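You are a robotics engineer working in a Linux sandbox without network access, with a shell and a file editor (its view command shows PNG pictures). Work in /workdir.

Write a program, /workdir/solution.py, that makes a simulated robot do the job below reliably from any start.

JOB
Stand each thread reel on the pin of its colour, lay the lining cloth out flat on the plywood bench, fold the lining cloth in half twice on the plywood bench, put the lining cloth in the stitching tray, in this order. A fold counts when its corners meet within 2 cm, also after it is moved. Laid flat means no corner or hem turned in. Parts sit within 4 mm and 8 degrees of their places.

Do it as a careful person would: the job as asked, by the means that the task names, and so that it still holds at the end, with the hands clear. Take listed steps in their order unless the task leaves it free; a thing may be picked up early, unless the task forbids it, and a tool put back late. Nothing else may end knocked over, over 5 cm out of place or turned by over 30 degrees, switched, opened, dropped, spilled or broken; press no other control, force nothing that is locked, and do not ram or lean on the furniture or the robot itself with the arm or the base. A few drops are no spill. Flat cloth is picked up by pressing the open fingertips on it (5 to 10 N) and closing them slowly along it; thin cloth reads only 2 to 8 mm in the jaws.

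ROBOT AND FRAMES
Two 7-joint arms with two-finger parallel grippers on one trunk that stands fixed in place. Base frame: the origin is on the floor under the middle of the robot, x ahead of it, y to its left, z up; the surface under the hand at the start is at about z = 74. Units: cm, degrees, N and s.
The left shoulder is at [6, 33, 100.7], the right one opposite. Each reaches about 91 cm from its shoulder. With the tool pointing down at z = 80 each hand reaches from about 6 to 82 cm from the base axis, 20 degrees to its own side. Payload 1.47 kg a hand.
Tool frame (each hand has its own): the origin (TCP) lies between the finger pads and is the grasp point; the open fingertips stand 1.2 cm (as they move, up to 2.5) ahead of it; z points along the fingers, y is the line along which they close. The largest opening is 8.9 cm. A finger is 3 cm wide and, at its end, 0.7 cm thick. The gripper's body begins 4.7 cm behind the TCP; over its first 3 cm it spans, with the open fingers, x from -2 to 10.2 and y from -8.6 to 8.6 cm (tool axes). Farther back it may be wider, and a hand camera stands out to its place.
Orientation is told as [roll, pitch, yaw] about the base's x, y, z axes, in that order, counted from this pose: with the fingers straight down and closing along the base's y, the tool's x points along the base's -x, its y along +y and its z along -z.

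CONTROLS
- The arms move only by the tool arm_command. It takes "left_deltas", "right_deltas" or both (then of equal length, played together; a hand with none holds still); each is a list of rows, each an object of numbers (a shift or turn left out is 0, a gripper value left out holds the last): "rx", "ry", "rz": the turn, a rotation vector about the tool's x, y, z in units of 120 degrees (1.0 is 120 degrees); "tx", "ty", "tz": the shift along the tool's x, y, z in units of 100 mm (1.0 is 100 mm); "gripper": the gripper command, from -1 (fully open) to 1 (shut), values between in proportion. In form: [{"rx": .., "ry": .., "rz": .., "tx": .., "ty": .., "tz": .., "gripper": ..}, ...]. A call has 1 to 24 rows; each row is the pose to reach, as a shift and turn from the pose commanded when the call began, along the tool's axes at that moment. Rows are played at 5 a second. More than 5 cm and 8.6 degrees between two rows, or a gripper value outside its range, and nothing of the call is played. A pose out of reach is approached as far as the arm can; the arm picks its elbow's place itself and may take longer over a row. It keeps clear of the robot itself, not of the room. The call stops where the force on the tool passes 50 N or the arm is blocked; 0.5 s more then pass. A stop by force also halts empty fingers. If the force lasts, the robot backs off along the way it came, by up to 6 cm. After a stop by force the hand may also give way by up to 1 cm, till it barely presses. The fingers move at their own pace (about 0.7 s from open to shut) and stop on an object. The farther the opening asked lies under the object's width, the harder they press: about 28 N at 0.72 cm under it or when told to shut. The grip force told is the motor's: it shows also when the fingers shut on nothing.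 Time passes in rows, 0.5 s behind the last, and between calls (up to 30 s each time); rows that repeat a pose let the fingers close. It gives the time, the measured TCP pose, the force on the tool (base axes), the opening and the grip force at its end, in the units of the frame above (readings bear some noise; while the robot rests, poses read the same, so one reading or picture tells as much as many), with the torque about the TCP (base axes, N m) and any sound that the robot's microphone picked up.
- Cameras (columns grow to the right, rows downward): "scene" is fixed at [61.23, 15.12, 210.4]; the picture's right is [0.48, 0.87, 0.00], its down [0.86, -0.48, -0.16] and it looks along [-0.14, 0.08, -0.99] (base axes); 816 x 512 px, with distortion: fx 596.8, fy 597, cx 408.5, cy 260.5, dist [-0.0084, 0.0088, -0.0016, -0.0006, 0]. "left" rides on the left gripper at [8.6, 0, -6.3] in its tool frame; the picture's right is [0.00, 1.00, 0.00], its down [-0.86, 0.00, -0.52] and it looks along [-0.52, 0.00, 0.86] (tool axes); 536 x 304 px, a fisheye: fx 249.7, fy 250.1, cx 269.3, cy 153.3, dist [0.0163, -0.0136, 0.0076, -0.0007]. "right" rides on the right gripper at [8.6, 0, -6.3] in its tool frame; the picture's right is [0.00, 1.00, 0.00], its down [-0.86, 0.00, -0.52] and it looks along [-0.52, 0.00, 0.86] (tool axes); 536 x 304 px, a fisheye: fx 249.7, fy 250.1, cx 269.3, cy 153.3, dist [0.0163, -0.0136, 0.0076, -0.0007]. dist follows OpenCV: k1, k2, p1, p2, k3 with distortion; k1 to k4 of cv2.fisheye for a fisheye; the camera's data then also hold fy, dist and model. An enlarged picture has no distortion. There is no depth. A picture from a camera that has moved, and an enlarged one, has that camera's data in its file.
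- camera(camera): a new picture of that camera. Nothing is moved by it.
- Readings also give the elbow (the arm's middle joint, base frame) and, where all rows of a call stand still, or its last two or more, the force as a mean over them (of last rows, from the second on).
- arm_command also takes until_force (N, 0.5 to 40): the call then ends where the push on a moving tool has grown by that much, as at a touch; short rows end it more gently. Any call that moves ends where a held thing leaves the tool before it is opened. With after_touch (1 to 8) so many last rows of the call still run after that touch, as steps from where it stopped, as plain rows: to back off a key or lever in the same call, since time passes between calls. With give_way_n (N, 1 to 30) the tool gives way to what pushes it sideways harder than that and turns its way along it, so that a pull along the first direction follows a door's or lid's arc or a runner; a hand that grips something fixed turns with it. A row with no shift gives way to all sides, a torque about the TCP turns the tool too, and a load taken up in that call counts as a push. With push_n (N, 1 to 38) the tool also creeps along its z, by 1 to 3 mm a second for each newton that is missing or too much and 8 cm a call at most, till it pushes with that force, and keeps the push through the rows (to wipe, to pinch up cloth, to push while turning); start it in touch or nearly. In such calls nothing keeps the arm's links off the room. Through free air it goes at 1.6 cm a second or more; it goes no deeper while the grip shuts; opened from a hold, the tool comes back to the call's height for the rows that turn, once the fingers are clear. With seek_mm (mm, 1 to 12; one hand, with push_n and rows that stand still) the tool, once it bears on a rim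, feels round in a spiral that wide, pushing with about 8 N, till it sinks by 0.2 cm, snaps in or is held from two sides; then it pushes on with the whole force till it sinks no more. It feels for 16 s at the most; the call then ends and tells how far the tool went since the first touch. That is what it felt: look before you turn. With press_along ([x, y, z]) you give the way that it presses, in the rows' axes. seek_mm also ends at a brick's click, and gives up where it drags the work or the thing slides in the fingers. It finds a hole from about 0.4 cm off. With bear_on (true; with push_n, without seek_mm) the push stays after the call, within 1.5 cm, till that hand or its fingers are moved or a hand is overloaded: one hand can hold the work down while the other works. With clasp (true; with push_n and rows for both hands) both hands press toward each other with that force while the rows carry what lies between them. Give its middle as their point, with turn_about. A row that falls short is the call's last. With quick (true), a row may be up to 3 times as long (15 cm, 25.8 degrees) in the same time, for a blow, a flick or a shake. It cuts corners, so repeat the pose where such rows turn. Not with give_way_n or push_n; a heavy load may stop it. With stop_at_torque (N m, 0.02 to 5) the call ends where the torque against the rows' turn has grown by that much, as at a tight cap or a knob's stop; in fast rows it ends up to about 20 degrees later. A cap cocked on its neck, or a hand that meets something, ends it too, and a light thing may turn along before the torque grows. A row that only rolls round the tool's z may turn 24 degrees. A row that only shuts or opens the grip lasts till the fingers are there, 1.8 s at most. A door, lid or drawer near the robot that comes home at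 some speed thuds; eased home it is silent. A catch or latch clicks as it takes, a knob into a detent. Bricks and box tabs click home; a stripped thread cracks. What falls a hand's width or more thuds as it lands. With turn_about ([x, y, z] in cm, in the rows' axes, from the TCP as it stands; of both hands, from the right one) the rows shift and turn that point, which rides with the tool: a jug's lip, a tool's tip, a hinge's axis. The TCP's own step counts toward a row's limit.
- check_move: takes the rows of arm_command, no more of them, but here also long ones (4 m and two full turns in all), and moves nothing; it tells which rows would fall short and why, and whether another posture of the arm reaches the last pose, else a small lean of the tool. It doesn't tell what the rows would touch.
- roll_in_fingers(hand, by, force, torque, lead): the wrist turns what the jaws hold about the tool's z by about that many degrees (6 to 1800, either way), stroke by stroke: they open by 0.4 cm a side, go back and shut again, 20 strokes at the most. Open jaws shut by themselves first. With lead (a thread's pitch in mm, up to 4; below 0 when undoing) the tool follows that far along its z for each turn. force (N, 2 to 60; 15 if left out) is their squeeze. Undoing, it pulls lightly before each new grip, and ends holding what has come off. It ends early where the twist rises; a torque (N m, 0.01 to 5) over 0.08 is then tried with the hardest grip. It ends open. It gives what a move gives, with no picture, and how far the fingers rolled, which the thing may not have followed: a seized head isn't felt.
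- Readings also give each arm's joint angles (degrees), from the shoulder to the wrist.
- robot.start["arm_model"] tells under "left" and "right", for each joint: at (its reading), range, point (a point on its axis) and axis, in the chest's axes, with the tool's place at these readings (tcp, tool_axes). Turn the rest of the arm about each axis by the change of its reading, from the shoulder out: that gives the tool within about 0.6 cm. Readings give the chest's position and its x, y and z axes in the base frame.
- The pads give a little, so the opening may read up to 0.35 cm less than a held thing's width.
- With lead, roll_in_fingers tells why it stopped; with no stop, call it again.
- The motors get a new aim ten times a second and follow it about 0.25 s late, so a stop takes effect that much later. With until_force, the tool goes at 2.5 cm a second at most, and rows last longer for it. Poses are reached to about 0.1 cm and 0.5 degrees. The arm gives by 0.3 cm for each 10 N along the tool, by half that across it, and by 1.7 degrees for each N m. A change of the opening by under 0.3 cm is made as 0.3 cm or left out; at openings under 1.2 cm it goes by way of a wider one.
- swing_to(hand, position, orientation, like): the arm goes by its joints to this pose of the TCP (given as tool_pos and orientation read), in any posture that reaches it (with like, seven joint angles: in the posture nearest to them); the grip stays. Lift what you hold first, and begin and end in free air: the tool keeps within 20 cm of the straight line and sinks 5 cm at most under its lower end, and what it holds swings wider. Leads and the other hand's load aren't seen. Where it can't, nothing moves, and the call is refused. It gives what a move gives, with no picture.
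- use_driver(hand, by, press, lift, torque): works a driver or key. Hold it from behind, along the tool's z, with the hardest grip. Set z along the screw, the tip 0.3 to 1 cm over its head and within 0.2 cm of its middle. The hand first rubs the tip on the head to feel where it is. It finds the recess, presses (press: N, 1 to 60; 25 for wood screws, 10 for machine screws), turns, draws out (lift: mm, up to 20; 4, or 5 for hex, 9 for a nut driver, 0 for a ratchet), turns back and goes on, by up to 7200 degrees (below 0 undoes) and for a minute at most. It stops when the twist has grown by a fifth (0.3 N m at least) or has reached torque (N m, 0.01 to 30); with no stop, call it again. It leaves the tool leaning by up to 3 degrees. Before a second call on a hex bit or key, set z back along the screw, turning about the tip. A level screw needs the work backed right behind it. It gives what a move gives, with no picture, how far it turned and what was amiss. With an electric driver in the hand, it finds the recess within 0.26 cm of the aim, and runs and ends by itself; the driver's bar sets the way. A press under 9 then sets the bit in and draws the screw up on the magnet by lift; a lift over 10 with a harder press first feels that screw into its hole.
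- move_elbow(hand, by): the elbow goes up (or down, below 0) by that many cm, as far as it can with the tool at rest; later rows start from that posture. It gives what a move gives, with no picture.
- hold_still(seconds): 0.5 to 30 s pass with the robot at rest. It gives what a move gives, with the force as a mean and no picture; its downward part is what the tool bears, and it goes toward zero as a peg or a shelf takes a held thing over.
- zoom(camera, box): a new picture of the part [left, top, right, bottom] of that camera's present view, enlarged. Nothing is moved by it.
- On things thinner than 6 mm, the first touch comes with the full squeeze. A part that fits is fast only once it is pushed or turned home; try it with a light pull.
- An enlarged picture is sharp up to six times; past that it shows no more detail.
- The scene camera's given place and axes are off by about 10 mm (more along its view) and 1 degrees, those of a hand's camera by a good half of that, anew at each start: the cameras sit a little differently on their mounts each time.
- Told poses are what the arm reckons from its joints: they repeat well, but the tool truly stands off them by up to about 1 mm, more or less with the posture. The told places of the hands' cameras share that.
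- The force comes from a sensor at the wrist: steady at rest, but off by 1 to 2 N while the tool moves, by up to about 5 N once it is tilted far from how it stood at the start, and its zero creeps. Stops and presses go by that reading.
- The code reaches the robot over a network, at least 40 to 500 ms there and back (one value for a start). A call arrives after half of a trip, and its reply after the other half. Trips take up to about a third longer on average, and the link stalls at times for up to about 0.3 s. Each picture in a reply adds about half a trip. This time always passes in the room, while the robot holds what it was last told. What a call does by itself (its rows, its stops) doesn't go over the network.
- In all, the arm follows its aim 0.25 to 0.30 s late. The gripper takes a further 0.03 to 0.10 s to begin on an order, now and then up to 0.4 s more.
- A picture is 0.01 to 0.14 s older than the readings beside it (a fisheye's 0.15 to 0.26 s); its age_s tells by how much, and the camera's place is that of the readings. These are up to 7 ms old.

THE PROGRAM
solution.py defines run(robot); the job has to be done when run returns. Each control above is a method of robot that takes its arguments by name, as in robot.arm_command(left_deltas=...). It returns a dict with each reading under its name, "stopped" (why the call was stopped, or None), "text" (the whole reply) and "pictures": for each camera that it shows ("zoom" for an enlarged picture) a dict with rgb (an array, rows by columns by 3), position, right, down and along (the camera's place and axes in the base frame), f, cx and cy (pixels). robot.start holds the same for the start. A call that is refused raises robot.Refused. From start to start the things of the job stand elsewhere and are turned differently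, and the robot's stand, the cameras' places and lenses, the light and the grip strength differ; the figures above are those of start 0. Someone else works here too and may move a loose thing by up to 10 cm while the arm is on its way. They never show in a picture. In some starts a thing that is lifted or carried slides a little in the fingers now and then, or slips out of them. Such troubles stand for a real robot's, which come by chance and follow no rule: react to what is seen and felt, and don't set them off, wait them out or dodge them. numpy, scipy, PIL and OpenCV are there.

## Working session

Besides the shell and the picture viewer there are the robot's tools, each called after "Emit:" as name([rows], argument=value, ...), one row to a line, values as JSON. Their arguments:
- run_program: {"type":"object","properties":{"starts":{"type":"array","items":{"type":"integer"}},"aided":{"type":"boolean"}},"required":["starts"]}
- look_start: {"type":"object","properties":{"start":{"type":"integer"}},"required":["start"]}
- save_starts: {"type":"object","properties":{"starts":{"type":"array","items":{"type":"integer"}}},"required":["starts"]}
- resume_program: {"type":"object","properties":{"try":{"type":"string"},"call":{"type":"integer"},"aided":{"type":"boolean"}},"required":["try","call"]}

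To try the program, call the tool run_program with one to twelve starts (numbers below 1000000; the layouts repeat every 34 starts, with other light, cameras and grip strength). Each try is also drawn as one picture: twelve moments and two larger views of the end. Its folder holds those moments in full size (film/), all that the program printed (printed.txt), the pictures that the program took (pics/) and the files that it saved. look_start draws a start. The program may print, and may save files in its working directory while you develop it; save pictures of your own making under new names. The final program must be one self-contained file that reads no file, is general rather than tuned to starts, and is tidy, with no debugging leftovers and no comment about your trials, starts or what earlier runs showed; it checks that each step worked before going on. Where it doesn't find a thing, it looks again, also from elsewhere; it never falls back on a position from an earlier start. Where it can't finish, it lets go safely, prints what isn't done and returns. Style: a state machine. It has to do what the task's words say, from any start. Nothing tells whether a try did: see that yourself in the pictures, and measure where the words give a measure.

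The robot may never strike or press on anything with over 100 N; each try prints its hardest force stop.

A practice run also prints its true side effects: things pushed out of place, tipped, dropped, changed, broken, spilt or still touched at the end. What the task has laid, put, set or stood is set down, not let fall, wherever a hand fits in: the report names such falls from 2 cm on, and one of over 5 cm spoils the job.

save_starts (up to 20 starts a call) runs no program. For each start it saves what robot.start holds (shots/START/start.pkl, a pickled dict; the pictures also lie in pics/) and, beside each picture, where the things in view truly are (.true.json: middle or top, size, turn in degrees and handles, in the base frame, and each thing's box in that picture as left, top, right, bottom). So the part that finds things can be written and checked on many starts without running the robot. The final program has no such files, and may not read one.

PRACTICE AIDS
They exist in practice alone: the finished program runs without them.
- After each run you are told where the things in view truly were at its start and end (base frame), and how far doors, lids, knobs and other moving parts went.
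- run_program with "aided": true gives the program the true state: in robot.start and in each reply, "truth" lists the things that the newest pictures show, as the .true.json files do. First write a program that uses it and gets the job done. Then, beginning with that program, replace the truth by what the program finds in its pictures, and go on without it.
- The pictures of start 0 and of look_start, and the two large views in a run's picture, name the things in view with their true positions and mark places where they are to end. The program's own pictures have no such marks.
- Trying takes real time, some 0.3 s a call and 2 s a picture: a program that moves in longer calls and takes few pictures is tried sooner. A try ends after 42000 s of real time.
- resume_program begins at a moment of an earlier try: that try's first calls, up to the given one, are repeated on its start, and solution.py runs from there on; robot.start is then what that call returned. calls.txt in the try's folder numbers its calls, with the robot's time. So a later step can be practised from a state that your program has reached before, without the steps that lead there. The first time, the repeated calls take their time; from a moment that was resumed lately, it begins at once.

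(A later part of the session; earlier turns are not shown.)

```bash
cd /workdir; sed -n 275,305p src/h_cloth.py; cat src/z_main.py; cat exp/dbg.py exp/quick.py exp/x7.py
```

```text
        self.trailed = unit(low["left"].tips[:2] - down["left"].tips[:2])
        if P["release"] == "stroke":
            self.spread({hand: (Pinch(pose.tips[:2], across(way(pose.heading)) * np.sign(across(way(pose.heading)) @ self.trailed),
                                      P["hemopen"] + P["more"], P["relforce"], 0.0), pose) for hand, pose in down.items()})
        else:
            self.release(down, opened, P["hemopen"] + FINGER_THICKNESS + P["margin"] + 0.5)
        return self.look_at_cloth

    def lift_routes(self, tips, hang):
        """Routes on which hands sweep up tips of the cloth and hold it up between them over a place."""
        points = {hand: tip.point for hand, tip in tips.items()}
        middle = self.cloth.rim.mean(0)
        chords = {hand: points.get(OTHER[hand], middle) - points[hand] for hand in tips}
        width = np.clip(length(chords["left"]) - 5.0, 17.0, 30.0) if len(tips) == 2 else 0.0
        options = {}
        for hand, tip in tips.items():
            toward = 1 if (tip.ways[0] - tip.ways[1]) @ chords[hand] > 0 else -1
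            along = tip.ways[toward < 0]
            swing = wrap(-90 * SIDE[hand] - bearing(chords[hand])) + wrap(bearing(chords[hand]) - bearing(along))
            end = hang + [0.0, SIDE[hand] * width / 2]
            turned = width / 2 * unit(unit(-chords[hand]) + [0.0, SIDE[hand]])
            midway = (np.mean(list(points.values()), 0) + hang) / 2 + turned

            def onward(pinch, turn, arm=self.body.arm[hand], swing=swing * (width > 0), midway=midway, end=end):
                for lean in (0.0, 25.0):
                    yield lean / 5, [turn.touching(at(pinch.spot, BENCH_Z + 9.0)),
                                     arm.reaching(at(midway, 102.0), turn.heading + swing / 2, lean * way(arm.outward(midway))),
                                     arm.reaching(at(end, 122.0), turn.heading + swing, lean * way(arm.outward(end)))]

            inward = toward * across(along)
            pinches = [Pinch(tip.point + (CORNER_INSET + skew / 40) * along + 4.0 * inward, way(skew) @ [inward, along], PINCH_OPENING, step=0.0)


# ---------------------------------------------------------------- the state machine

MOST_STATES, MOST_SETBACKS, MOST_SECONDS = 400, 40, 3000.0
CLOTH_STEPS = ("laid out flat", "folded once", "folded twice", "in the stitching tray")


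class Job(ReelStates, ClothStates):
    """Each state does one step, checks it and returns the next state. A setback leads to the
    fallback state of the present part of the job."""

    def __init__(self, robot):
        self.body = Body(robot)
        self.place = Workplace(self.body)
        self.fallback = self.survey
        self.tries = Counter()
        self.colour = self.hand = self.tilt = self.spot = self.lying = None
        self.last_seen = at(self.place.corner + [25.0, 95.0], BENCH_Z)
        self.gripping, self.barred = False, []
        self.cloth = self.crease = None
        self.holding, self.trailed = {}, np.zeros(2)
        self.folds = self.cloth_steps = 0

    def run(self):
        state = self.survey
        for _ in range(MOST_STATES):
            if not state or self.tries["setbacks"] > MOST_SETBACKS or self.body.readings["time_s"] > MOST_SECONDS:
                break
            try:
                state = self.enter(state)
            except (Setback, self.body.robot.Refused):
                self.tries["setbacks"] += 1
                state = self.fallback
        if state:
            self.give_up()
        for colour in set(COLOURS) - self.place.seated:
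            print(f"Not done: the {colour} reel is not on its pin.")
        for step in CLOTH_STEPS[self.cloth_steps:]:
            print(f"Not done: the lining cloth is not {step}.")

    def enter(self, state):
        return state()

    def give_up(self):
        """Sets down what a hand holds and takes both hands up."""
        body = self.body
        holders = [self.hand] if self.gripping else list(self.holding)
        with suppress(Setback, body.robot.Refused):
            if holders:
                body.attempt({hand: body.pose(hand).at_height(BENCH_Z + 3.5) for hand in holders}, until_force=3)
            body.attempt({"open": dict.fromkeys(HANDS, PINCH_OPENING), "wait": 0.8})
            for hand in HANDS:
                body.withdraw(hand, TRAVEL_Z, self.place.furniture())


def run(robot):
    Job(robot).run()


import time as _time, json as _json, traceback as _tb
np.set_printoptions(precision=2,suppress=True,linewidth=200)
_t0=_time.time()
_log=open('log.txt','w')
_n=[0]
LIMIT=[3300,900]
class _Watchdog(BaseException): pass
_states=[0]; _cloth=[0]
def log(*a): print(*a,file=_log,flush=True)
def truth(b,name): return [t for t in b.readings.get('truth',[]) if t['name']==name]
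def cloth_truth(b):
    c=truth(b,'lining cloth')
    return c[0] if c else None
_jl=open('joints.jsonl','w')
_call=Body.call
def _logged(self,control,**a):
    if _time.time()-_t0>LIMIT[0] or _n[0]>LIMIT[1]:
        log('WATCHDOG'); raise _Watchdog()
    _n[0]+=1; before={h:self.joints(h) for h in HANDS}
    try: r=_call(self,control,**a)
    except self.robot.Refused as e:
        log(f'  #{_n[0]} REFUSED',e); raise
    _jl.write(_json.dumps({'n':_n[0],'control':control,'args':a,**{k:v for k,v in r.items() if k not in('pictures',)}})+'\n'); _jl.flush()
    if control in('camera','zoom'):
        log(f"  #{_n[0]} {control} {a['camera']}")
        for p in r['pictures'].values(): p['n']=_n[0]
        return r
    s=f"  #{_n[0]} [{r.get('time_s',0):.1f}s real {_time.time()-_t0:.0f} cpu {_time.process_time():.0f}] {control[:5]} { {k:v for k,v in a.items() if isinstance(v,(int,float))} or ''}"
    for h in HANDS:
        if h+'_deltas' in a or a.get('hand')==h:
            p=self.pose(h); s+=f" {h[0].upper()} {p.pos} h{p.heading:.0f} l{np.round(p.lean)} w{self.opening(h)} F{self.force(h)} T{np.round(np.array(r[h+'_wrist_torque'])@p.axes,2)}"
            if 'like' in a: s+=f" dq {np.abs(self.joints(h)-before[h]).max():.0f} off {np.abs(self.joints(h)-a['like']).max():.1f}"
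    log(s)
    ex=[l for l in r['text'].split('\n') if not l.startswith(('left_','right_','chest','time_s','left joints','right joints','taken','stops so far','hardest'))]
    if ex: log('       ',' '.join(ex)[:260])
    c=cloth_truth(self)
    if c and _cloth[0] and control=='arm_command': log('      C',' '.join(','.join(map(str,p)) for p in c['own_corners']),c['lies_open'],c['top_z'])
    return r
Body.call=_logged
_enter=Job.enter
def _entered(self,state):
    _states[0]+=1
    if _states[0]>600 or _time.time()-_t0>LIMIT[0]:
        log('WATCHDOG'); raise _Watchdog()
    log('STATE',state.__name__,*([self.colour,self.hand,self.tilt,self.spot] if 'reel' in state.__name__ else []))
    try: nxt=_enter(self,state)
    except (Setback,self.body.robot.Refused) as e:
        log('SETBACK',e); raise
    except Exception:
        log('CRASH',_tb.format_exc()); raise
    if state.__name__=='begin_cloth': _cloth[0]=1
    if state.__name__=='look_at_cloth':
        o=self.cloth; c=cloth_truth(self.body)
        log(f'  LOOK #{_n[0]} area {o.area:.0f} sides {o.sides} uneven {o.unevenness:.1f} folds {self.cloth_steps-1 if self.cloth_steps else None} stuck {self.tries["stuck"]}',c and (c['lies_open'],c['own_corners']))
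    if state.__name__ in('survey','begin_cloth'):
        p=self.place
        for c in p.cameras.values(): log('CAM',c.name,c.error)
        log('PLACE',p.corner,p.tray,p.board,p.standing)
        _json.dump({'cams':{c.name:[c.error.tolist(),c.wood.tolist()] for c in p.cameras.values()},'corner':p.corner.tolist(),'tray':[*p.tray.centre,p.tray.yaw],'board':p.board and [*p.board.centre,p.board.yaw]},open('calib.json','w'))
    if state.__name__=='find_reel': log('  LYING',self.lying,self.place.standing.get(self.colour))
    if self.body.readings.get('truth') and 'reel' in state.__name__ and state.__name__ not in('choose_reel','plan_reel'):
        log('  TRUTH',[(*t['centre'],t['tilt']) for t in truth(self.body,'thread reel')])
    return nxt
Job.enter=_entered
_pinch=Job.pinch
def _pinched(self,grips):
    _pinch(self,grips)
    for h,(p,t) in grips.items(): log(f'  PINCH {h} spot {p.spot} in {bearing(p.sweep):.0f} ridge {p.step is None} open {p.opening} F {p.force} h{t.heading:.0f} lean {np.round(t.lean)} -> w {self.body.opening(h)}')
Job.pinch=_pinched
_trail=Job.trail_down
def _trailed(self,routes,speed):
    r=routes[0]; d=r.keys[-3].tips-r.keys[-7].tips
    log(f'  TRAIL hands {len(routes)} dir {bearing(d):.0f} run {length(d[:2]):.0f}',*[f'{r.hand} {r.keys[-3].tips} h{r.keys[-3].heading:.0f} l{np.round(r.keys[-3].lean)}' for r in routes])
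    _trail(self,routes,speed)
Job.trail_down=_trailed
_run=run
def run(robot):
    try: _run(robot)
    except _Watchdog: print('WATCHDOG')

# practice only: stand the loose reels aside instead of pinning them
def _choose(self):
    p=self.place
    for c in COLOURS:
        if self.tries[c]<8 and (c not in p.standing or p.standing[c][1]<p.board.centre[1]-5):
            self.colour=c; self.tries[c]+=1
            if c not in p.standing: return self.find_reel
            for tilt in GRIP_TILTS:
                if not self.reel_route('left',p.standing[c],tilt,REEL_OPENING): continue
                for x in (52,58,46,64,40):
                    s=at([x,p.board.centre[1]+10],79.6)
                    if min(length(s[:2]-t[:2]) for t in p.standing.values())>5 and self.reel_route('left',s,tilt,REEL_OPENING):
                        self.hand,self.tilt,self.spot='left',tilt,s; return self.take_reel
            return self.choose_reel
    return self.begin_cloth
_choose.__name__='choose_reel'
Job.choose_reel=_choose

LIMIT[:]=[2500,3000]
_rng=np.random.default_rng()
_c=lambda *a:a[_rng.integers(len(a))]
_hems=[0]
def draw():
    c=_c; rel=c('stroke','stroke','plain')
    P.update(hemopen=c(4.,5.),margin=c(0.2,1.3),release=rel,more=c(.8,2.),relforce=c(4.,8.),hemlean=0. if rel=='stroke' else c(0.,-25.),flat=.9 if _hems[0]<5 else 1.6)
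    log('PARAM',P)
draw()
_look=Job.look_at_cloth
def _look2(self):
    n=_look(self)
    if n is None: log('DONE'); self.folds,n=0,self.lift_cloth; _hems[0]=1
    if n==self.fold_hanging and _hems[0]<3: n=self.relay_cloth; self.tries['hems']=0
    draw()
    return n
_look2.__name__='look_at_cloth'
Job.look_at_cloth=_look2
_relay=Job.relay_cloth
def _relay2(self):
    n=_relay(self)
    if n==self.look_at_cloth: _hems[0]+=1
    return n
_relay2.__name__='relay_cloth'
Job.relay_cloth=_relay2
_td=Job.trail_down
def _td2(self,routes,speed):
    _td(self,routes,speed); self.body.call('camera',camera=routes[0].hand)
Job.trail_down=_td2
_rl=Job.release
def _rl2(self,down,opened,opening):
    if len(down)==1: self.body.call('camera',camera=next(iter(down)))
    _rl(self,down,opened,opening)
Job.release=_rl2
MOST_SECONDS=9000
```

```bash
cd /workdir; cat src/a_head.py src/b_arm.py
```

```text
import itertools
import math
from collections import Counter
from contextlib import suppress
from dataclasses import dataclass, replace
from functools import cached_property

import cv2
import numpy as np
from scipy import ndimage
from scipy.interpolate import BPoly
from scipy.optimize import least_squares
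from scipy.spatial.transform import Rotation

HANDS = ("left", "right")
SIDE = {"left": 1.0, "right": -1.0}
OTHER = {"left": "right", "right": "left"}
UP = np.array([0.0, 0.0, 1.0])
MAX_OPENING = 8.9

# Sizes of the things of the job, in cm.
BENCH_Z, BENCH_DEPTH, BENCH_WIDTH = 74.0, 79.0, 116.5
BOARD_HALF, BOARD_THICKNESS = (15.0, 4.0), 0.9
REEL_RADIUS, REEL_HEIGHT, BORE_RADIUS = 1.5, 5.6, 0.46
TRAY_HALF, TRAY_RIM_Z, TRAY_FLOOR_Z = (14.0, 19.0), 77.5, 74.5
TRAY_BAY, TRAY_BAY_HALF = (0.0, -3.5), (13.0, 14.5)
BAY_TO_OUTSIDE = (14.0, 22.5, 14.0, 15.5)  # the second is over the pins
PIN_ROW, PIN_SPACING, PIN_TOP_Z = 14.7, 5.4, 79.5
DISC_RADIUS, DISC_Z = 2.2, 76.0
SEATED_TOP_Z = DISC_Z + REEL_HEIGHT
CLOTH_SIDES, CLOTH_THICKNESS = (37.1, 43.0), 0.2
COLOURS = ("pink", "black", "white", "blue", "yellow")


def unit(v):
    v = np.asarray(v, float)
    return v / np.maximum(np.linalg.norm(v, axis=-1, keepdims=True), 1e-9)


def length(v):
    return np.linalg.norm(np.asarray(v, float), axis=-1)


def wrap(angle):
    return (angle + 180.0) % 360.0 - 180.0


def bearing(v):
    return math.degrees(math.atan2(v[1], v[0]))


def way(angle):
    return np.array([math.cos(math.radians(angle)), math.sin(math.radians(angle))])


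def across(v):
    return np.array([-v[1], v[0]])


def at(xy, z):
    """Points of the plan, put at a height."""
    xy = np.asarray(xy, float)[..., :2]
    return np.concatenate([xy, np.broadcast_to(np.asarray(z, float)[..., None], xy.shape[:-1] + (1,))], -1)


def turning(vector):
    """The matrix of a rotation vector in degrees."""
    return cv2.Rodrigues(np.radians(np.asarray(vector, float)))[0]


def spokes(count):
    angles = np.arange(count) * 2 * np.pi / count
    return np.column_stack([np.cos(angles), np.sin(angles)])


# ---------------------------------------------------------------- arm model

# The stretched right arm, seen from its shoulder; the left one is its mirror image.
JOINT_POINTS = np.array([[0, 0, 0], [0, 0, 0], [0, 0, 29.3], [5.25, 0, 29.3],
                         [-2.5, 0, 63.55], [-2.5, 0, 63.55], [-10.1, 0, 73.25]])
TCP_POINT = np.array([-10.1, 0, 88.25])
JOINT_LOW = np.array([-168, -62, -80, 22, -168, -88, -168])
JOINT_HIGH = np.array([168, 112, 80, 172, 168, 170, 168])
# Balls that cover the links: link, middle, radius.
ARM_BALLS = np.array([
    [1, 0, 6, 0, 7], [1, 0, 5, 9, 6], [1, 0, 0, 17, 6], [2, 2, 1, 24, 6], [2, 5.25, 2, 29.3, 6],
    [3, 5.25, -7, 29.3, 6], [3, 1, -7, 34, 5.5], [3, -2.5, -4, 38, 5.5], [3, -2.5, 0, 42, 5.5],
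    [4, -2.5, 0, 48, 5], [4, -2.5, -3.5, 54, 4], [4, -2.5, -6, 59, 4], [4, -2.5, -5, 63.55, 5],
    [5, -2.5, 0, 63.55, 5], [5, -2.5, 5, 63.55, 5], [5, -10.1, 4, 63.55, 5], [5, -10.1, 0, 64.5, 5],
    [5, -10.1, 0, 70, 5]])
# Balls that cover the gripper and its camera, in the tool's frame.
HAND_BALLS = np.array([
    [0, 0, -13, 4.2], [0, 2.6, -9.5, 3], [0, -2.6, -9.5, 3], [0, 0, -6.7, 2.2],
    [5.5, 0, -12, 1.8], [8.8, 0, -10, 1.8], [9.0, 1.0, -7.0, 2.2], [9.0, -1.0, -7.0, 2.2], [-4, 0, -13, 3.2]])
# The same for a finger: x, out from its pad, back from its tip, radius.
FINGER_BALLS = np.array([
    [1.05, 0.35, 0.5, 0.55], [-1.05, 0.35, 0.5, 0.55], [0, 0.35, 0.5, 0.55],
    [0.9, 0.6, 1.9, 0.75], [-0.9, 0.6, 1.9, 0.75], [0.7, 0.9, 3.4, 1.0], [-0.7, 0.9, 3.4, 1.0],
    [0, 1.3, 4.9, 1.5], [0.9, 2.6, 6.2, 1.6], [-0.9, 2.6, 6.2, 1.6]])


@dataclass(frozen=True)
class Pose:
    """A tool pose. heading: the bearing of the camera's side with the fingers down.
    lean: the way in which the fingers are then tipped, as long as the angle in degrees."""
    pos: np.ndarray
    heading: float
    lean: tuple = (0.0, 0.0)

    @cached_property
    def axes(self):
        c, s = way(self.heading)
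        upright = np.array([[c, s, 0.0], [s, -c, 0.0], [0.0, 0.0, -1.0]])
        return turning([self.lean[1], -self.lean[0], 0.0]) @ upright

    @staticmethod
    def tilted(pos, heading, tilt=0.0):
        return Pose(np.asarray(pos, float), heading, tuple(tilt * way(heading)))

    @staticmethod
    def from_axes(pos, axes):
        lean = unit(axes[:2, 2]) * math.degrees(math.acos(np.clip(-axes[2, 2], -1, 1)))
        return Pose(np.asarray(pos, float), bearing(axes[:, 0] @ turning([lean[1], -lean[0], 0.0])), tuple(lean))

    def to(self, pos):
        return replace(self, pos=np.asarray(pos, float))

    def shifted(self, by):
        by = np.asarray(by, float)
        return self.to(self.pos + (by if len(by) == 3 else at(by, 0.0)))

    def raised(self, by):
        return self.shifted(by * UP)

    def at_height(self, z):
        return self.to(at(self.pos, z))

    def touching(self, point, opening=0.0):
        """The same turn, with the fingertips over a point and their lowest corner at its height."""
        x, y, z = self.axes.T
        return self.to(point + (1.5 * abs(x[2]) + (opening / 2 + 0.7) * abs(y[2])) * UP - tip_ahead(opening) * z)

    def turned(self, angle, about):
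        """Turned about an upright line through a point."""
        turn = turning(angle * UP)
        return Pose(about + turn @ (self.pos - about), self.heading + angle, tuple(turn[:2, :2] @ self.lean))

    def leaning(self, by):
        return replace(self, lean=tuple(np.add(self.lean, by)))

    @property
    def tips(self):
        return self.pos + tip_ahead(0.0) * self.axes[:, 2]

    def is_near(self, other):
        return length(self.pos - other.pos) < 1.0 and np.abs(self.axes - other.axes).max() < 0.2

    def blend(self, other, t):
        lean = np.array(self.lean) * (1 - t) + np.array(other.lean) * t
        return Pose(self.pos * (1 - t) + other.pos * t,
                    self.heading * (1 - t) + other.heading * t, tuple(lean))


def tip_ahead(opening):
    """How far the fingertips stand ahead of the TCP; they swing on links of 5.5 cm."""
    return np.sqrt(5.5 ** 2 - (np.asarray(opening) / 2 - 0.9) ** 2) - 3.0


class Arm:
    """Kinematics of one arm, for many postures (rows of joint angles) at once."""

    def __init__(self, hand, chest):
        self.side = SIDE[hand]
        self.shoulder = np.asarray(chest) + [6.0, 33.0 * self.side, 0.0]

    def outward(self, pos):
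        return bearing(np.asarray(pos)[:2] - self.shoulder[:2])

    def unwound(self, pose, roll=0.0):
        """The same pose, with its heading within half a turn of where a roll of the wrist points."""
        near = self.outward(pose.pos) + self.side * roll
        return replace(pose, heading=near + wrap(pose.heading - near))

    def links(self, joints):
        """Each link's turn and the place of its joint."""
        count = len(joints)
        turn = np.broadcast_to(np.eye(3), (count, 3, 3))
        place = np.broadcast_to(self.shoulder, (count, 3))
        turns, places = [], []
        for k in range(7):
            place = place + turn @ (JOINT_POINTS[k] - JOINT_POINTS[max(k - 1, 0)])
            angle = np.radians(joints[:, k]) * (1.0 if k % 2 else -self.side)
            a, b, fixed = (2, 0, 1) if k % 2 else (0, 1, 2)
            step = np.zeros((count, 3, 3))
            step[:, fixed, fixed] = 1.0
            step[:, a, a] = step[:, b, b] = np.cos(angle)
            step[:, b, a] = np.sin(angle)
            step[:, a, b] = -step[:, b, a]
            turn = turn @ step
            turns.append(turn)
            places.append(place)
        return np.stack(turns, 1), np.stack(places, 1)

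    @staticmethod
    def tool(turns, places):
        return places[:, 6] + turns[:, 6] @ (TCP_POINT - JOINT_POINTS[6]), turns[:, 6] * [-1.0, -1.0, 1.0]

    def step_toward(self, joints, pos, axes, swivel=None):
        """One least-motion step toward tool poses. With swivel (degrees, outward positive)
        the elbow is steered too. Returns the new joints and the miss before the step, in cm."""
        turns, places = self.links(joints)
        tcp, tool_axes = self.tool(turns, places)
        spin = np.where((np.arange(7) % 2 == 1)[:, None], turns[..., 1], -self.side * turns[..., 2])
        jacobian = np.concatenate([np.cross(spin, tcp[:, None] - places) / 50.0, spin], 2)
        twist = 0.5 * np.cross(tool_axes, axes, axis=1).sum(2)
        error = np.concatenate([(pos - tcp) / 50.0, twist], 1)
        miss = 50.0 * length(error)
        if swivel is not None:
            tips = np.cross(spin, spin[:, 3:4])[..., 2:] * (np.arange(7) < 3)[:, None]
            wanted = -self.side * np.sin(np.radians(swivel))
            jacobian = np.concatenate([jacobian, 0.3 * tips], 2)
            error = np.column_stack([error, 0.3 * (wanted - spin[:, 3, 2])])
        damping = 1e-4 + 0.05 * np.square(error).sum(1)
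        normal = jacobian.transpose(0, 2, 1) @ jacobian + damping[:, None, None] * np.eye(error.shape[1])
        return joints + np.degrees(jacobian @ np.linalg.solve(normal, error[..., None]))[..., 0], miss

    def wrist(self, pos, axes):
        """For tool poses: the way out from the shoulder, the tool's tilt that way, and how far out
        and up the wrist is."""
        back = pos - 24.7 * axes[..., 2] - self.shoulder
        out = unit(back[:, :2])
        tilt = np.arctan2((axes[:, :2, 2] * out).sum(1), -axes[:, 2, 2])
        return out, tilt, length(back[:, :2]) - 7.6 * np.cos(tilt), back[:, 2] - 7.6 * np.sin(tilt)

    def reaching(self, point, heading, lean=(0.0, 0.0)):
        """The pose with the shut fingertips at a point; it leans outward or inward as far as the reach demands."""
        for more in sorted(range(-60, 91, 6), key=abs):
            pose = Pose(point, heading, lean).leaning(more * way(self.outward(point))).touching(point)
            radius, height = self.wrist(pose.pos[None], pose.axes[None])[2:]
            if radius[0] > 23.0 and np.hypot(radius, height)[0] < 62.0:
                break
        return pose

    def solve(self, poses, swivel=0.0):
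        """Elbow-up postures for poses, and which of them are reached within the joints' ranges."""
        pos = np.array([p.pos for p in poses])
        axes = np.array([p.axes for p in poses])
        out, tilt, radius, height = self.wrist(pos, axes)
        span = np.clip(np.hypot(radius, height), 12.0, 63.5)
        upper, fore = 29.77, 35.12
        shoulder = np.degrees(np.arctan2(radius, height)
                              - np.arccos((upper ** 2 + span ** 2 - fore ** 2) / (2 * upper * span))) - 10.2
        elbow = 202.9 - np.degrees(np.arccos((upper ** 2 + fore ** 2 - span ** 2) / (2 * upper * fore)))
        facing = np.degrees(np.arctan2(out[:, 1], out[:, 0]))
        roll = wrap(np.array([p.heading for p in poses]) - facing)
        zero = np.zeros(len(poses))
        joints = np.column_stack([-self.side * facing, shoulder, zero, elbow, zero,
                                  180 - np.degrees(tilt) - shoulder - elbow, self.side * roll])
        for _ in range(14):
            joints, miss = self.step_toward(joints, pos, axes, swivel)
        return joints, (miss < 0.1) & self.in_range(joints)

    def follow(self, joints, paths):
        """The postures by which the arm follows paths (equally long lists of poses) from first
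        postures, and which of the paths it can keep to."""
        postures, kept = [joints], np.ones(len(joints), bool)
        for poses in zip(*paths):
            pos, axes = np.array([p.pos for p in poses]), np.array([p.axes for p in poses])
            for _ in range(5):
                joints, miss = self.step_toward(joints, pos, axes)
            postures.append(joints)
            kept &= (miss < 0.2) & self.in_range(joints)
        return np.stack(postures, 1), kept

    @staticmethod
    def in_range(joints):
        """Within the joints' ranges, and away from where shoulder or wrist lose a freedom."""
        sines, cosines = np.sin(np.radians(joints)) ** 2, np.cos(np.radians(joints)) ** 2
        return (((joints > JOINT_LOW) & (joints < JOINT_HIGH)).all(-1)
                & (sines[..., 1] + cosines[..., 2] > 0.25) & (sines[..., 5] + cosines[..., 4] > 0.15))

    def balls(self, joints, opening):
        """Middles and radii of the balls that cover arm, hand and fingers, in that order."""
        turns, places = self.links(joints)
        link = ARM_BALLS[:, 0].astype(int)
        offsets = ARM_BALLS[:, 1:4] * [1.0, -self.side, 1.0] - JOINT_POINTS[link]
        middles = places[:, link] + (turns[:, link] @ offsets[..., None])[..., 0]
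        hand, radii = hand_balls(*self.tool(turns, places), opening)
        return np.concatenate([middles, hand], 1), np.concatenate([ARM_BALLS[:, 4], radii])


def hand_balls(pos, axes, opening):
    x, out, back, radius = FINGER_BALLS.T
    fingers = [np.column_stack([x, s * (opening / 2 + out), tip_ahead(opening) - back, radius]) for s in (1, -1)]
    balls = np.vstack([HAND_BALLS, *fingers])
    return pos[:, None] + balls[:, :3] @ axes.transpose(0, 2, 1), balls[:, 3]
```

```bash
cd /workdir; cat src/c_body.py; cat src/e_outline.py
```

```text
# ---------------------------------------------------------------- motion

SWIVELS = (0.0, -25.0, 25.0)


class Setback(Exception):
    """A step has not gone as planned; the state machine looks again and decides anew."""


class NoWay(Setback):
    """An arm can't get where it should; it has touched nothing."""


def block(centre, half=(0.0, 0.0), top=300.0, bottom=0.0, yaw=0.0, rounding=0.0):
    """An upright obstacle: a box in the plan, grown by rounding."""
    return [centre[0], centre[1], *half, *way(yaw), rounding, bottom, top]


def gaps(points, blocks):
    """The distance of each point from the nearest block; below zero inside."""
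    nearest = np.full(points.shape[:-1], np.inf)
    for x, y, half_x, half_y, c, s, rounding, bottom, top in blocks:
        dx, dy = points[..., 0] - x, points[..., 1] - y
        a, b = np.abs(c * dx + s * dy) - half_x, np.abs(c * dy - s * dx) - half_y
        side = np.hypot(np.maximum(a, 0), np.maximum(b, 0)) + np.minimum(np.maximum(a, b), 0) - rounding
        over = np.maximum(points[..., 2] - top, bottom - points[..., 2])
        gap = np.hypot(np.maximum(side, 0), np.maximum(over, 0)) + np.minimum(np.maximum(side, over), 0)
        nearest = np.minimum(nearest, gap)
    return nearest


def apart(balls, other_balls):
    """The room to spare between the balls of the two arms, for each pair of postures."""
    (middles, radii), (others, other_radii) = balls, other_balls
    squares = (np.square(middles).sum(2)[:, :, None] + np.square(others).sum(2)[:, None]
               - 2 * middles @ others.transpose(0, 2, 1))
    return (np.sqrt(np.maximum(squares, 0)) - radii[:, None] - other_radii).min((1, 2)) - 2.0


def between(keys, counts):
    """The poses along key poses, so many to each leg."""
    return [a.blend(b, k / n) for a, b, n in zip(keys, keys[1:], counts) for k in range(1, n + 1)]


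def steps_needed(a, b, shift, turn):
    turned = abs(b.heading - a.heading) + length(np.subtract(b.lean, a.lean))
    return max(1, math.ceil(max(length(b.pos - a.pos) / shift, turned / turn)))


def leg_counts(options):
    """How many poses each leg needs to be checked at, whichever of the options is taken."""
    return np.max([[steps_needed(a, b, 4.0, 12.0) for a, b in zip(keys, keys[1:])]
                   for _, keys, *_ in options], 0).astype(int)


@dataclass
class Route:
    """Key poses for a hand, the postures along them, and the least room to spare in cm."""
    hand: str
    keys: list
    postures: np.ndarray
    room: float
    cost: float
    note: object = None

    @property
    def price(self):
        return self.cost + 40 * max(0.0, 1.0 - self.room)


def total_price(routes):
    return sum(route.price for route in routes)


class Body:
    """The two arms: their readings, and moves that keep clear of the blocks around them."""

    MARGINS = np.repeat([2.0, 0.7, 0.1], [len(ARM_BALLS), len(HAND_BALLS), 2 * len(FINGER_BALLS)])

    def __init__(self, robot):
        self.robot = robot
        self.readings = dict(robot.start)
        self.arm = {h: Arm(h, robot.start["chest position"]) for h in HANDS}

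    def call(self, control, **arguments):
        reply = getattr(self.robot, control)(**arguments)
        self.readings.update(reply)
        return reply

    @staticmethod
    def check(reply):
        if reply["stopped"]:
            raise Setback(reply["stopped"])

    def opening(self, hand):
        return self.readings[hand + "_width"]

    def force(self, hand):
        return np.array(self.readings[hand + "_ft_force"])

    def joints(self, hand):
        return np.array(self.readings[hand + "_joint angles"], float)

    def pose(self, hand):
        """The measured pose; its heading is unwound as the wrist joint is."""
        turn = Rotation.from_euler("xyz", self.readings[hand + "_orientation"], degrees=True)
        pose = Pose.from_axes(self.readings[hand + "_tool_pos"], turn.as_matrix() * [-1.0, 1.0, -1.0])
        return self.arm[hand].unwound(pose, self.joints(hand)[6])

    # Planning.

    def room(self, hand, postures, opening, blocks, other=None):
        """For each posture, the room to spare among blocks and beside the other arm's postures."""
        middles, radii = self.arm[hand].balls(postures.reshape(-1, 7), opening)
        spare = gaps(middles, blocks) - radii - self.MARGINS
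        solid = len(ARM_BALLS) + len(HAND_BALLS)
        above = middles[:, :solid, 2] - BENCH_Z - (radii + self.MARGINS)[:solid]
        room = np.minimum(spare.min(1), above.min(1))
        if other is not None:
            room = np.minimum(room, apart((middles, radii), self.arm[OTHER[hand]].balls(other.reshape(-1, 7), opening)))
        return room.reshape(postures.shape[:-1])

    def routes(self, hand, options, opening, blocks, other=None, counts=None, onward=False):
        """The routes for those options that a hand can follow, from any posture or onward from its
        present one. An option is a cost, a list of key poses and perhaps a note."""
        arm = self.arm[hand]
        if onward:
            swivels, first = np.zeros(len(options)), np.tile(self.joints(hand), (len(options), 1))
        else:
            swivels = np.repeat(SWIVELS, len(options))
            first, reached = arm.solve([option[1][0] for option in options] * len(SWIVELS), swivels)
            options = list(itertools.compress(options * len(SWIVELS), reached))
            swivels, first = swivels[reached], first[reached]
        if not options:
            return []
        counts = leg_counts(options) if counts is None else counts
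        postures, kept = arm.follow(first, [between(option[1], counts) for option in options])
        if not kept.any():
            return []
        rooms = self.room(hand, postures[kept], opening, blocks, other).min(1)
        return [Route(hand, options[k][1], postures[k], room, options[k][0] + abs(swivels[k]) / 10, *options[k][2:])
                for k, room in zip(np.flatnonzero(kept), rooms)]

    def clear_route(self, hand, options, opening, blocks, **how):
        """The cheapest route with room to spare, or None."""
        options = sorted(options, key=lambda option: option[0])
        for first in range(0, len(options), 40):
            routes = [r for r in self.routes(hand, options[first:first + 40], opening, blocks, **how) if r.room > 0]
            if routes:
                return min(routes, key=lambda route: route.price)
        return None

    def best_route(self, hand, options, opening, blocks):
        """The same beside the other arm as it stands; there has to be one."""
        route = self.clear_route(hand, options, opening, blocks, other=self.joints(OTHER[hand]))
        if route is None:
            raise NoWay(f"no clear route for the {hand} hand")
        return route

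    def routes_together(self, options, opening, blocks, **how):
        """The cheapest routes that hands can follow in step, given options for each; none if there are none."""
        counts = leg_counts(itertools.chain(*options.values()))
        choices = []
        for hand in sorted(options, reverse=True):
            choices.append([route for route in self.routes(hand, options[hand], opening, blocks, counts=counts, **how)
                            if route.room > 0])
            if not choices[-1]:
                return []
        balls = {id(route): self.arm[route.hand].balls(route.postures, opening) for route in itertools.chain(*choices)}
        for routes in sorted(itertools.product(*choices), key=total_price)[:400]:
            first = routes[0]
            if all(apart(balls[id(first)], balls[id(route)]).min() > 0 for route in routes[1:]):
                return list(routes)
        return []

    def swing_room(self, hand, starts, ends, blocks):
        """The room to spare along swings between postures."""
        shares = np.linspace(0.0, 1.0, 17)[:, None]
        postures = starts[:, None] * (1 - shares) + ends[:, None] * shares
        return self.room(hand, postures, self.opening(hand), blocks, self.joints(OTHER[hand]))

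    # Moving.

    def swing(self, hand, posture, splits=3):
        """Goes to a posture by the joints, in parts if the tool would stray far from a straight line."""
        arm = self.arm[hand]
        postures = np.linspace(self.joints(hand), posture, 9)
        pos, axes = arm.tool(*arm.links(postures))
        strays = length(pos - np.linspace(pos[0], pos[-1], 9)).max() > 19 or pos[:, 2].min() < pos[::8, 2].min() - 4
        if not (strays and splits):
            orientation = Rotation.from_matrix(axes[-1] * [-1.0, 1.0, -1.0]).as_euler("xyz", degrees=True)
            try:
                return self.check(self.call("swing_to", hand=hand, position=pos[-1].tolist(),
                                            orientation=orientation.tolist(), like=posture.tolist()))
            except self.robot.Refused as refusal:
                if not splits:
                    raise NoWay(str(refusal)) from refusal
        self.swing(hand, postures[4], splits - 1)
        return self.swing(hand, posture, splits - 1)

    def travel(self, route, blocks):
        """Swings a hand to the beginning of a route, by way of another posture if need be."""
        hand, arm = route.hand, self.arm[route.hand]
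        start, end = self.joints(hand)[None], route.postures[:1]
        direct = self.swing_room(hand, start, end, blocks)[0]
        needed = min(direct[0] - 0.5, direct[-1] - 0.5, 0.0)
        if direct.min() < needed:
            here, there = self.pose(hand), route.keys[0]
            poses = [here.blend(there, t).shifted([ahead, aside, up]) for aside in (0.0, -12.0)
                     for ahead in (0.0, 10.0, -12.0) for up in (4.0, 10.0, -5.0, 18.0) for t in (0.5, 0.0, 1.0)]
            stops, reached = arm.solve(poses * len(SWIVELS), np.repeat(SWIVELS, len(poses)))
            followed, kept = arm.follow(start.repeat(len(poses), 0), [between([here, pose], [8]) for pose in poses])
            stops, reached = np.vstack([stops, followed[:, -1]]), np.concatenate([reached, kept])
            room = np.minimum(self.swing_room(hand, start, stops, blocks), self.swing_room(hand, stops, end, blocks))
            room = np.where(reached, np.minimum(room.min(1), needed), -np.inf)
            if max(room.max(), direct.min()) < needed - 1.0:
                raise NoWay(f"no clear way for the {hand} arm")
            if room.max() > direct.min():
                self.swing(hand, stops[room.argmax()])
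        self.swing(hand, end[0])

    def withdraw(self, hand, height, blocks):
        """Takes a hand up to a height, by the way that leaves most room."""
        here = self.pose(hand)
        ends = [here.at_height(max(height, here.pos[2])).shifted(by) for by in [(0.0, 0.0), *5.0 * spokes(8)]]
        starts = np.tile(self.joints(hand), (len(ends), 1))
        postures, kept = self.arm[hand].follow(starts, [between([here, end], [6]) for end in ends])
        room = self.room(hand, postures, self.opening(hand), blocks, self.joints(OTHER[hand]))
        self.attempt({hand: ends[np.argmax(np.minimum(room, 0.0).mean(1) + kept)]}, speed=12.0)

    def play(self, tracks, aims=None, **options):
        """Plays lists of (pose, opening), a list for each hand, and returns the last reply. Hands
        that press on something go on from the aims that they were last given."""
        count = len(next(iter(tracks.values())))
        aims = aims or {h: self.pose(h) for h in tracks}
        for first in range(0, count, 24):
            rows = {h + "_deltas": self.rows(t[first - 1][0] if first else aims[h], t[first:first + 24])
                    for h, t in tracks.items()}
            reply = self.call("arm_command", **rows, **options)
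            if reply["stopped"]:
                break
        return reply

    @staticmethod
    def rows(now, track):
        back = now.axes.T
        rows = []
        for pose, opening in track:
            shift = back @ (pose.pos - now.pos) / 10.0
            turn = Rotation.from_matrix(back @ pose.axes).as_rotvec(degrees=True) / 120.0
            row = dict(zip(("tx", "ty", "tz", "rx", "ry", "rz"), map(float, (*shift, *turn))))
            if opening is not None:
                row["gripper"] = float(np.clip(1.0 - 2.0 * opening / MAX_OPENING, -1.0, 1.0))
            rows.append(row)
        return rows

    def attempt(self, *legs, speed=22.0, **options):
        """Goes through legs and returns the last reply. A leg maps hands to poses and may hold
        "speed" (cm/s), "open" (hands to openings) and "wait" (seconds at its end)."""
        hands = [h for h in HANDS if any(h in leg or h in leg.get("open", {}) for leg in legs)]
        last = {h: self.pose(h) for h in hands}
        tracks = {h: [] for h in hands}
        for leg in legs:
            goal = {h: leg.get(h, last[h]) for h in hands}
            count = max(steps_needed(last[h], goal[h], leg.get("speed", speed) / 5.0, 7.5) for h in hands)
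            for h in hands:
                poses = between([last[h], goal[h]], [count]) + [goal[h]] * round(5 * leg.get("wait", 0))
                tracks[h] += [(pose, leg.get("open", {}).get(h)) for pose in poses]
            last = goal
        return self.play(tracks, **options)

    def move(self, *legs, **options):
        """The same for a move that must not be stopped."""
        self.check(self.attempt(*legs, **options))


# ---------------------------------------------------------------- seeing the cloth

def cloth_share(seen):
    """From 0 beside the red cloth to 1 on it; a half on its edge."""
    return np.nan_to_num(np.clip(seen[..., 1] / 0.84, 0, 1) * (seen[..., 2] < 0.17 + 0.25 * seen[..., 1]))


def largest_patch(mask):
    labels, count = ndimage.label(ndimage.binary_opening(mask, iterations=2))
    if not count:
        return labels > 0
    patch = labels == 1 + np.bincount(labels.ravel())[1:].argmax()
    return ndimage.binary_fill_holes(ndimage.binary_dilation(patch, iterations=3, mask=mask))


def fit_line(points):
    """A point of the line through points, its way from first to last, and how far they stray from it."""
    middle = points.mean(0)
    _, spread, axes = np.linalg.svd(points - middle, full_matrices=False)
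    return middle, axes[0] * np.sign(axes[0] @ (points[-1] - points[0]) + 1e-9), spread[1] / math.sqrt(len(points))


def crossing(a, a_way, b, b_way):
    return a + a_way * ((b - a) @ across(b_way)) / (a_way @ across(b_way) + 1e-9)


@dataclass
class Tip:
    """A point of the cloth's outline that juts out. ways: along the outline, ahead and back.
    corner: where these would meet. quality: from 0 to 1, how much it looks like a free corner of the cloth."""
    index: int
    point: np.ndarray
    ways: tuple
    corner: np.ndarray
    quality: float


class Outline:
    """The cloth as a view shows it in the plan. rim: points around it, anticlockwise, STEP apart."""

    STEP = 0.25

    def __init__(self, view, low, high, z=BENCH_Z + CLOTH_THICKNESS):
        self.grid = Grid(low, high, 0.125)
        seen = cv2.GaussianBlur(np.nan_to_num(view.tones_at(self.grid.points(z))), (0, 0), 0.8)
        self.mask = largest_patch(cloth_share(seen) > 0.5)
        self.area = self.mask.sum() * self.grid.cell ** 2
        if self.area < 60.0:
            raise Setback("the lining cloth is not to be seen")
        contours, _ = cv2.findContours(self.mask.astype(np.uint8), cv2.RETR_EXTERNAL, cv2.CHAIN_APPROX_NONE)
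        rim = ndimage.gaussian_filter1d(self.grid.place(max(contours, key=len)[:, 0, ::-1]), 1.0, axis=0, mode="wrap")
        run = np.concatenate([[0.0], np.cumsum(length(np.diff(rim, axis=0)))])
        self.rim = np.column_stack([np.interp(np.arange(0.0, run[-1], self.STEP), run, line) for line in rim.T])
        self.depth = ndimage.distance_transform_edt(self.mask) * self.grid.cell
        lightness = seen[..., 0]
        self.creases = np.abs(cv2.GaussianBlur(lightness, (0, 0), 1.0) - cv2.GaussianBlur(lightness, (0, 0), 3.0))

    def stretch(self, index, start, end):
        """The rim's points between two distances along it from a point."""
        steps = np.linspace(start, end, round(abs(end - start) / self.STEP) + 1) / self.STEP
        return self.rim[(index + np.round(steps).astype(int)) % len(self.rim)]

    @cached_property
    def tips(self):
        ahead, back = unit(np.roll(self.rim, -8, 0) - self.rim), unit(self.rim - np.roll(self.rim, 8, 0))
        turn = np.degrees(np.arctan2((across(back.T).T * ahead).sum(1), (back * ahead).sum(1)))
        return [self.tip(k) for k in np.flatnonzero((turn > 30) & (turn == ndimage.maximum_filter1d(turn, 21, mode="wrap")))]

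    def tip(self, index):
        (a, ahead, a_stray), (b, back, b_stray) = (fit_line(self.stretch(index, 0.75 * s, 5.0 * s)) for s in (1, -1))
        point = self.rim[index]
        angle = (bearing(back) - bearing(ahead)) % 360
        corner = crossing(a, ahead, b, back)
        blunt = length(corner - point)
        inside = point + Grid((0.0, 0.0), (6.0, 6.0), 0.25).points(0.0)[..., :2] @ np.array([ahead, back])
        inside = inside[self.grid.read(self.depth, inside) > 0.9]
        creased = np.mean(self.grid.read(self.creases, inside) > 0.02) if len(inside) else 1.0
        quality = (np.interp(angle, (15, 50, 78, 100, 125, 160), (0.5, 0.8, 1.0, 1.0, 0.3, 0.1))
                   * np.interp(blunt, (0.4, 1.2), (1.0, 0.5))
                   * np.interp(a_stray + b_stray, (0.08, 0.3), (1.0, 0.6))
                   * np.interp(creased, (0.02, 0.3), (1.0, 0.6)))
        return Tip(index, point, (ahead, back), corner if blunt < 1.5 else point, float(quality))

    def worth(self, a, b):
        """How likely it is that the cloth falls open when it hangs from two tips: most of all if
        a whole edge runs from the one to the other."""
        apart = length(a.point - b.point)
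        run = self.STEP * min((a.index - b.index) % len(self.rim), (b.index - a.index) % len(self.rim))
        whole = max(np.interp(run - side, (-9.0, -1.0, 1.0, 5.0), (0.0, 1.0, 1.0, 0.0)) * weight
                    for side, weight in zip(CLOTH_SIDES, (1.0, 0.85)))
        straight = np.interp(apart / run, (0.82, 0.95, 0.99), (0.0, 0.8, 1.0))
        return (a.quality + b.quality + min(a.quality, b.quality)) * (0.4 + whole * straight) * min(apart / 32.0, 1.0)

    @cached_property
    def corners(self):
        """Those of the four-sided figure that fits the rim, anticlockwise."""
        corners = cv2.boxPoints(cv2.minAreaRect(self.rim.astype(np.float32))).astype(float)
        for tolerance in (3.0, 1.0):
            sides = []
            for a, b in zip(corners, np.roll(corners, -1, 0)):
                along, off = Frame(a, bearing(b - a)).local(self.rim).T
                near = (np.abs(off) < tolerance) & (along > tolerance) & (along < length(b - a) - tolerance)
                sides.append(fit_line(self.rim[near])[:2] if near.sum() > 20 else (a, unit(b - a)))
            corners = np.array([crossing(*sides[k - 1], *sides[k]) for k in range(4)])
        return corners

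    def whole_corners(self):
        """Where the corners of a nearly flat cloth would be if none of it were turned in, each
        with the ways of its edges. What is missing is put on the more creased side."""
        box = cv2.boxPoints(cv2.minAreaRect(self.rim.astype(np.float32))).astype(float)
        frame = Frame(box.mean(0), bearing(box[1] - box[0]))
        half = np.abs(frame.local(box[0]))
        cells = np.argwhere((self.creases > 0.02) & (self.depth > 0.9))
        creases = frame.local(self.grid.place(cells))
        ends = np.array([[(creases[:, k] * sign > half[k] - 7.0).sum() + 20.0 for k in (0, 1)] for sign in (-1, 1)]) ** 2
        sizes = min((np.array(CLOTH_SIDES)[::k] for k in (1, -1)),
                    key=lambda sizes: 10 * np.maximum(2 * half - sizes - 1.5, 0).sum() + np.abs(sizes - 2 * half) @ (1 - ends.sum(0) / ends.sum()))
        missing = np.maximum(sizes - 2 * half, 0.0) * ends / ends.sum(0)
        (a, b), (c, d) = -half - missing[0], half + missing[1]
        whole = frame.place([(a, b), (c, b), (c, d), (a, d)])
        if np.abs(np.sort(self.sides) - np.repeat(CLOTH_SIDES, 2)).max() < 0.8:
            whole = self.corners
        return [(whole[k], unit(whole[k - 3] - whole[k]), unit(whole[k - 1] - whole[k]), length(whole[k - 3] - whole[k]))
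                for k in range(4)]

    def shortfall(self, point):
        """The way from a point to the cloth; none if it is on it."""
        inside = cv2.pointPolygonTest(self.rim.astype(np.float32), tuple(map(float, point)), False) > 0
        return (self.rim[length(self.rim - point).argmin()] - point) * (not inside)

    @property
    def sides(self):
        return length(np.roll(self.corners, -1, 0) - self.corners)

    @property
    def unevenness(self):
        """How far the rim and its four-sided figure are apart at the most."""
        figure = self.corners.astype(np.float32)
        return max(max(abs(cv2.pointPolygonTest(figure, tuple(point), True)) for point in self.rim[::2]),
                   length(self.rim[:, None] - self.corners).min(0).max())
```

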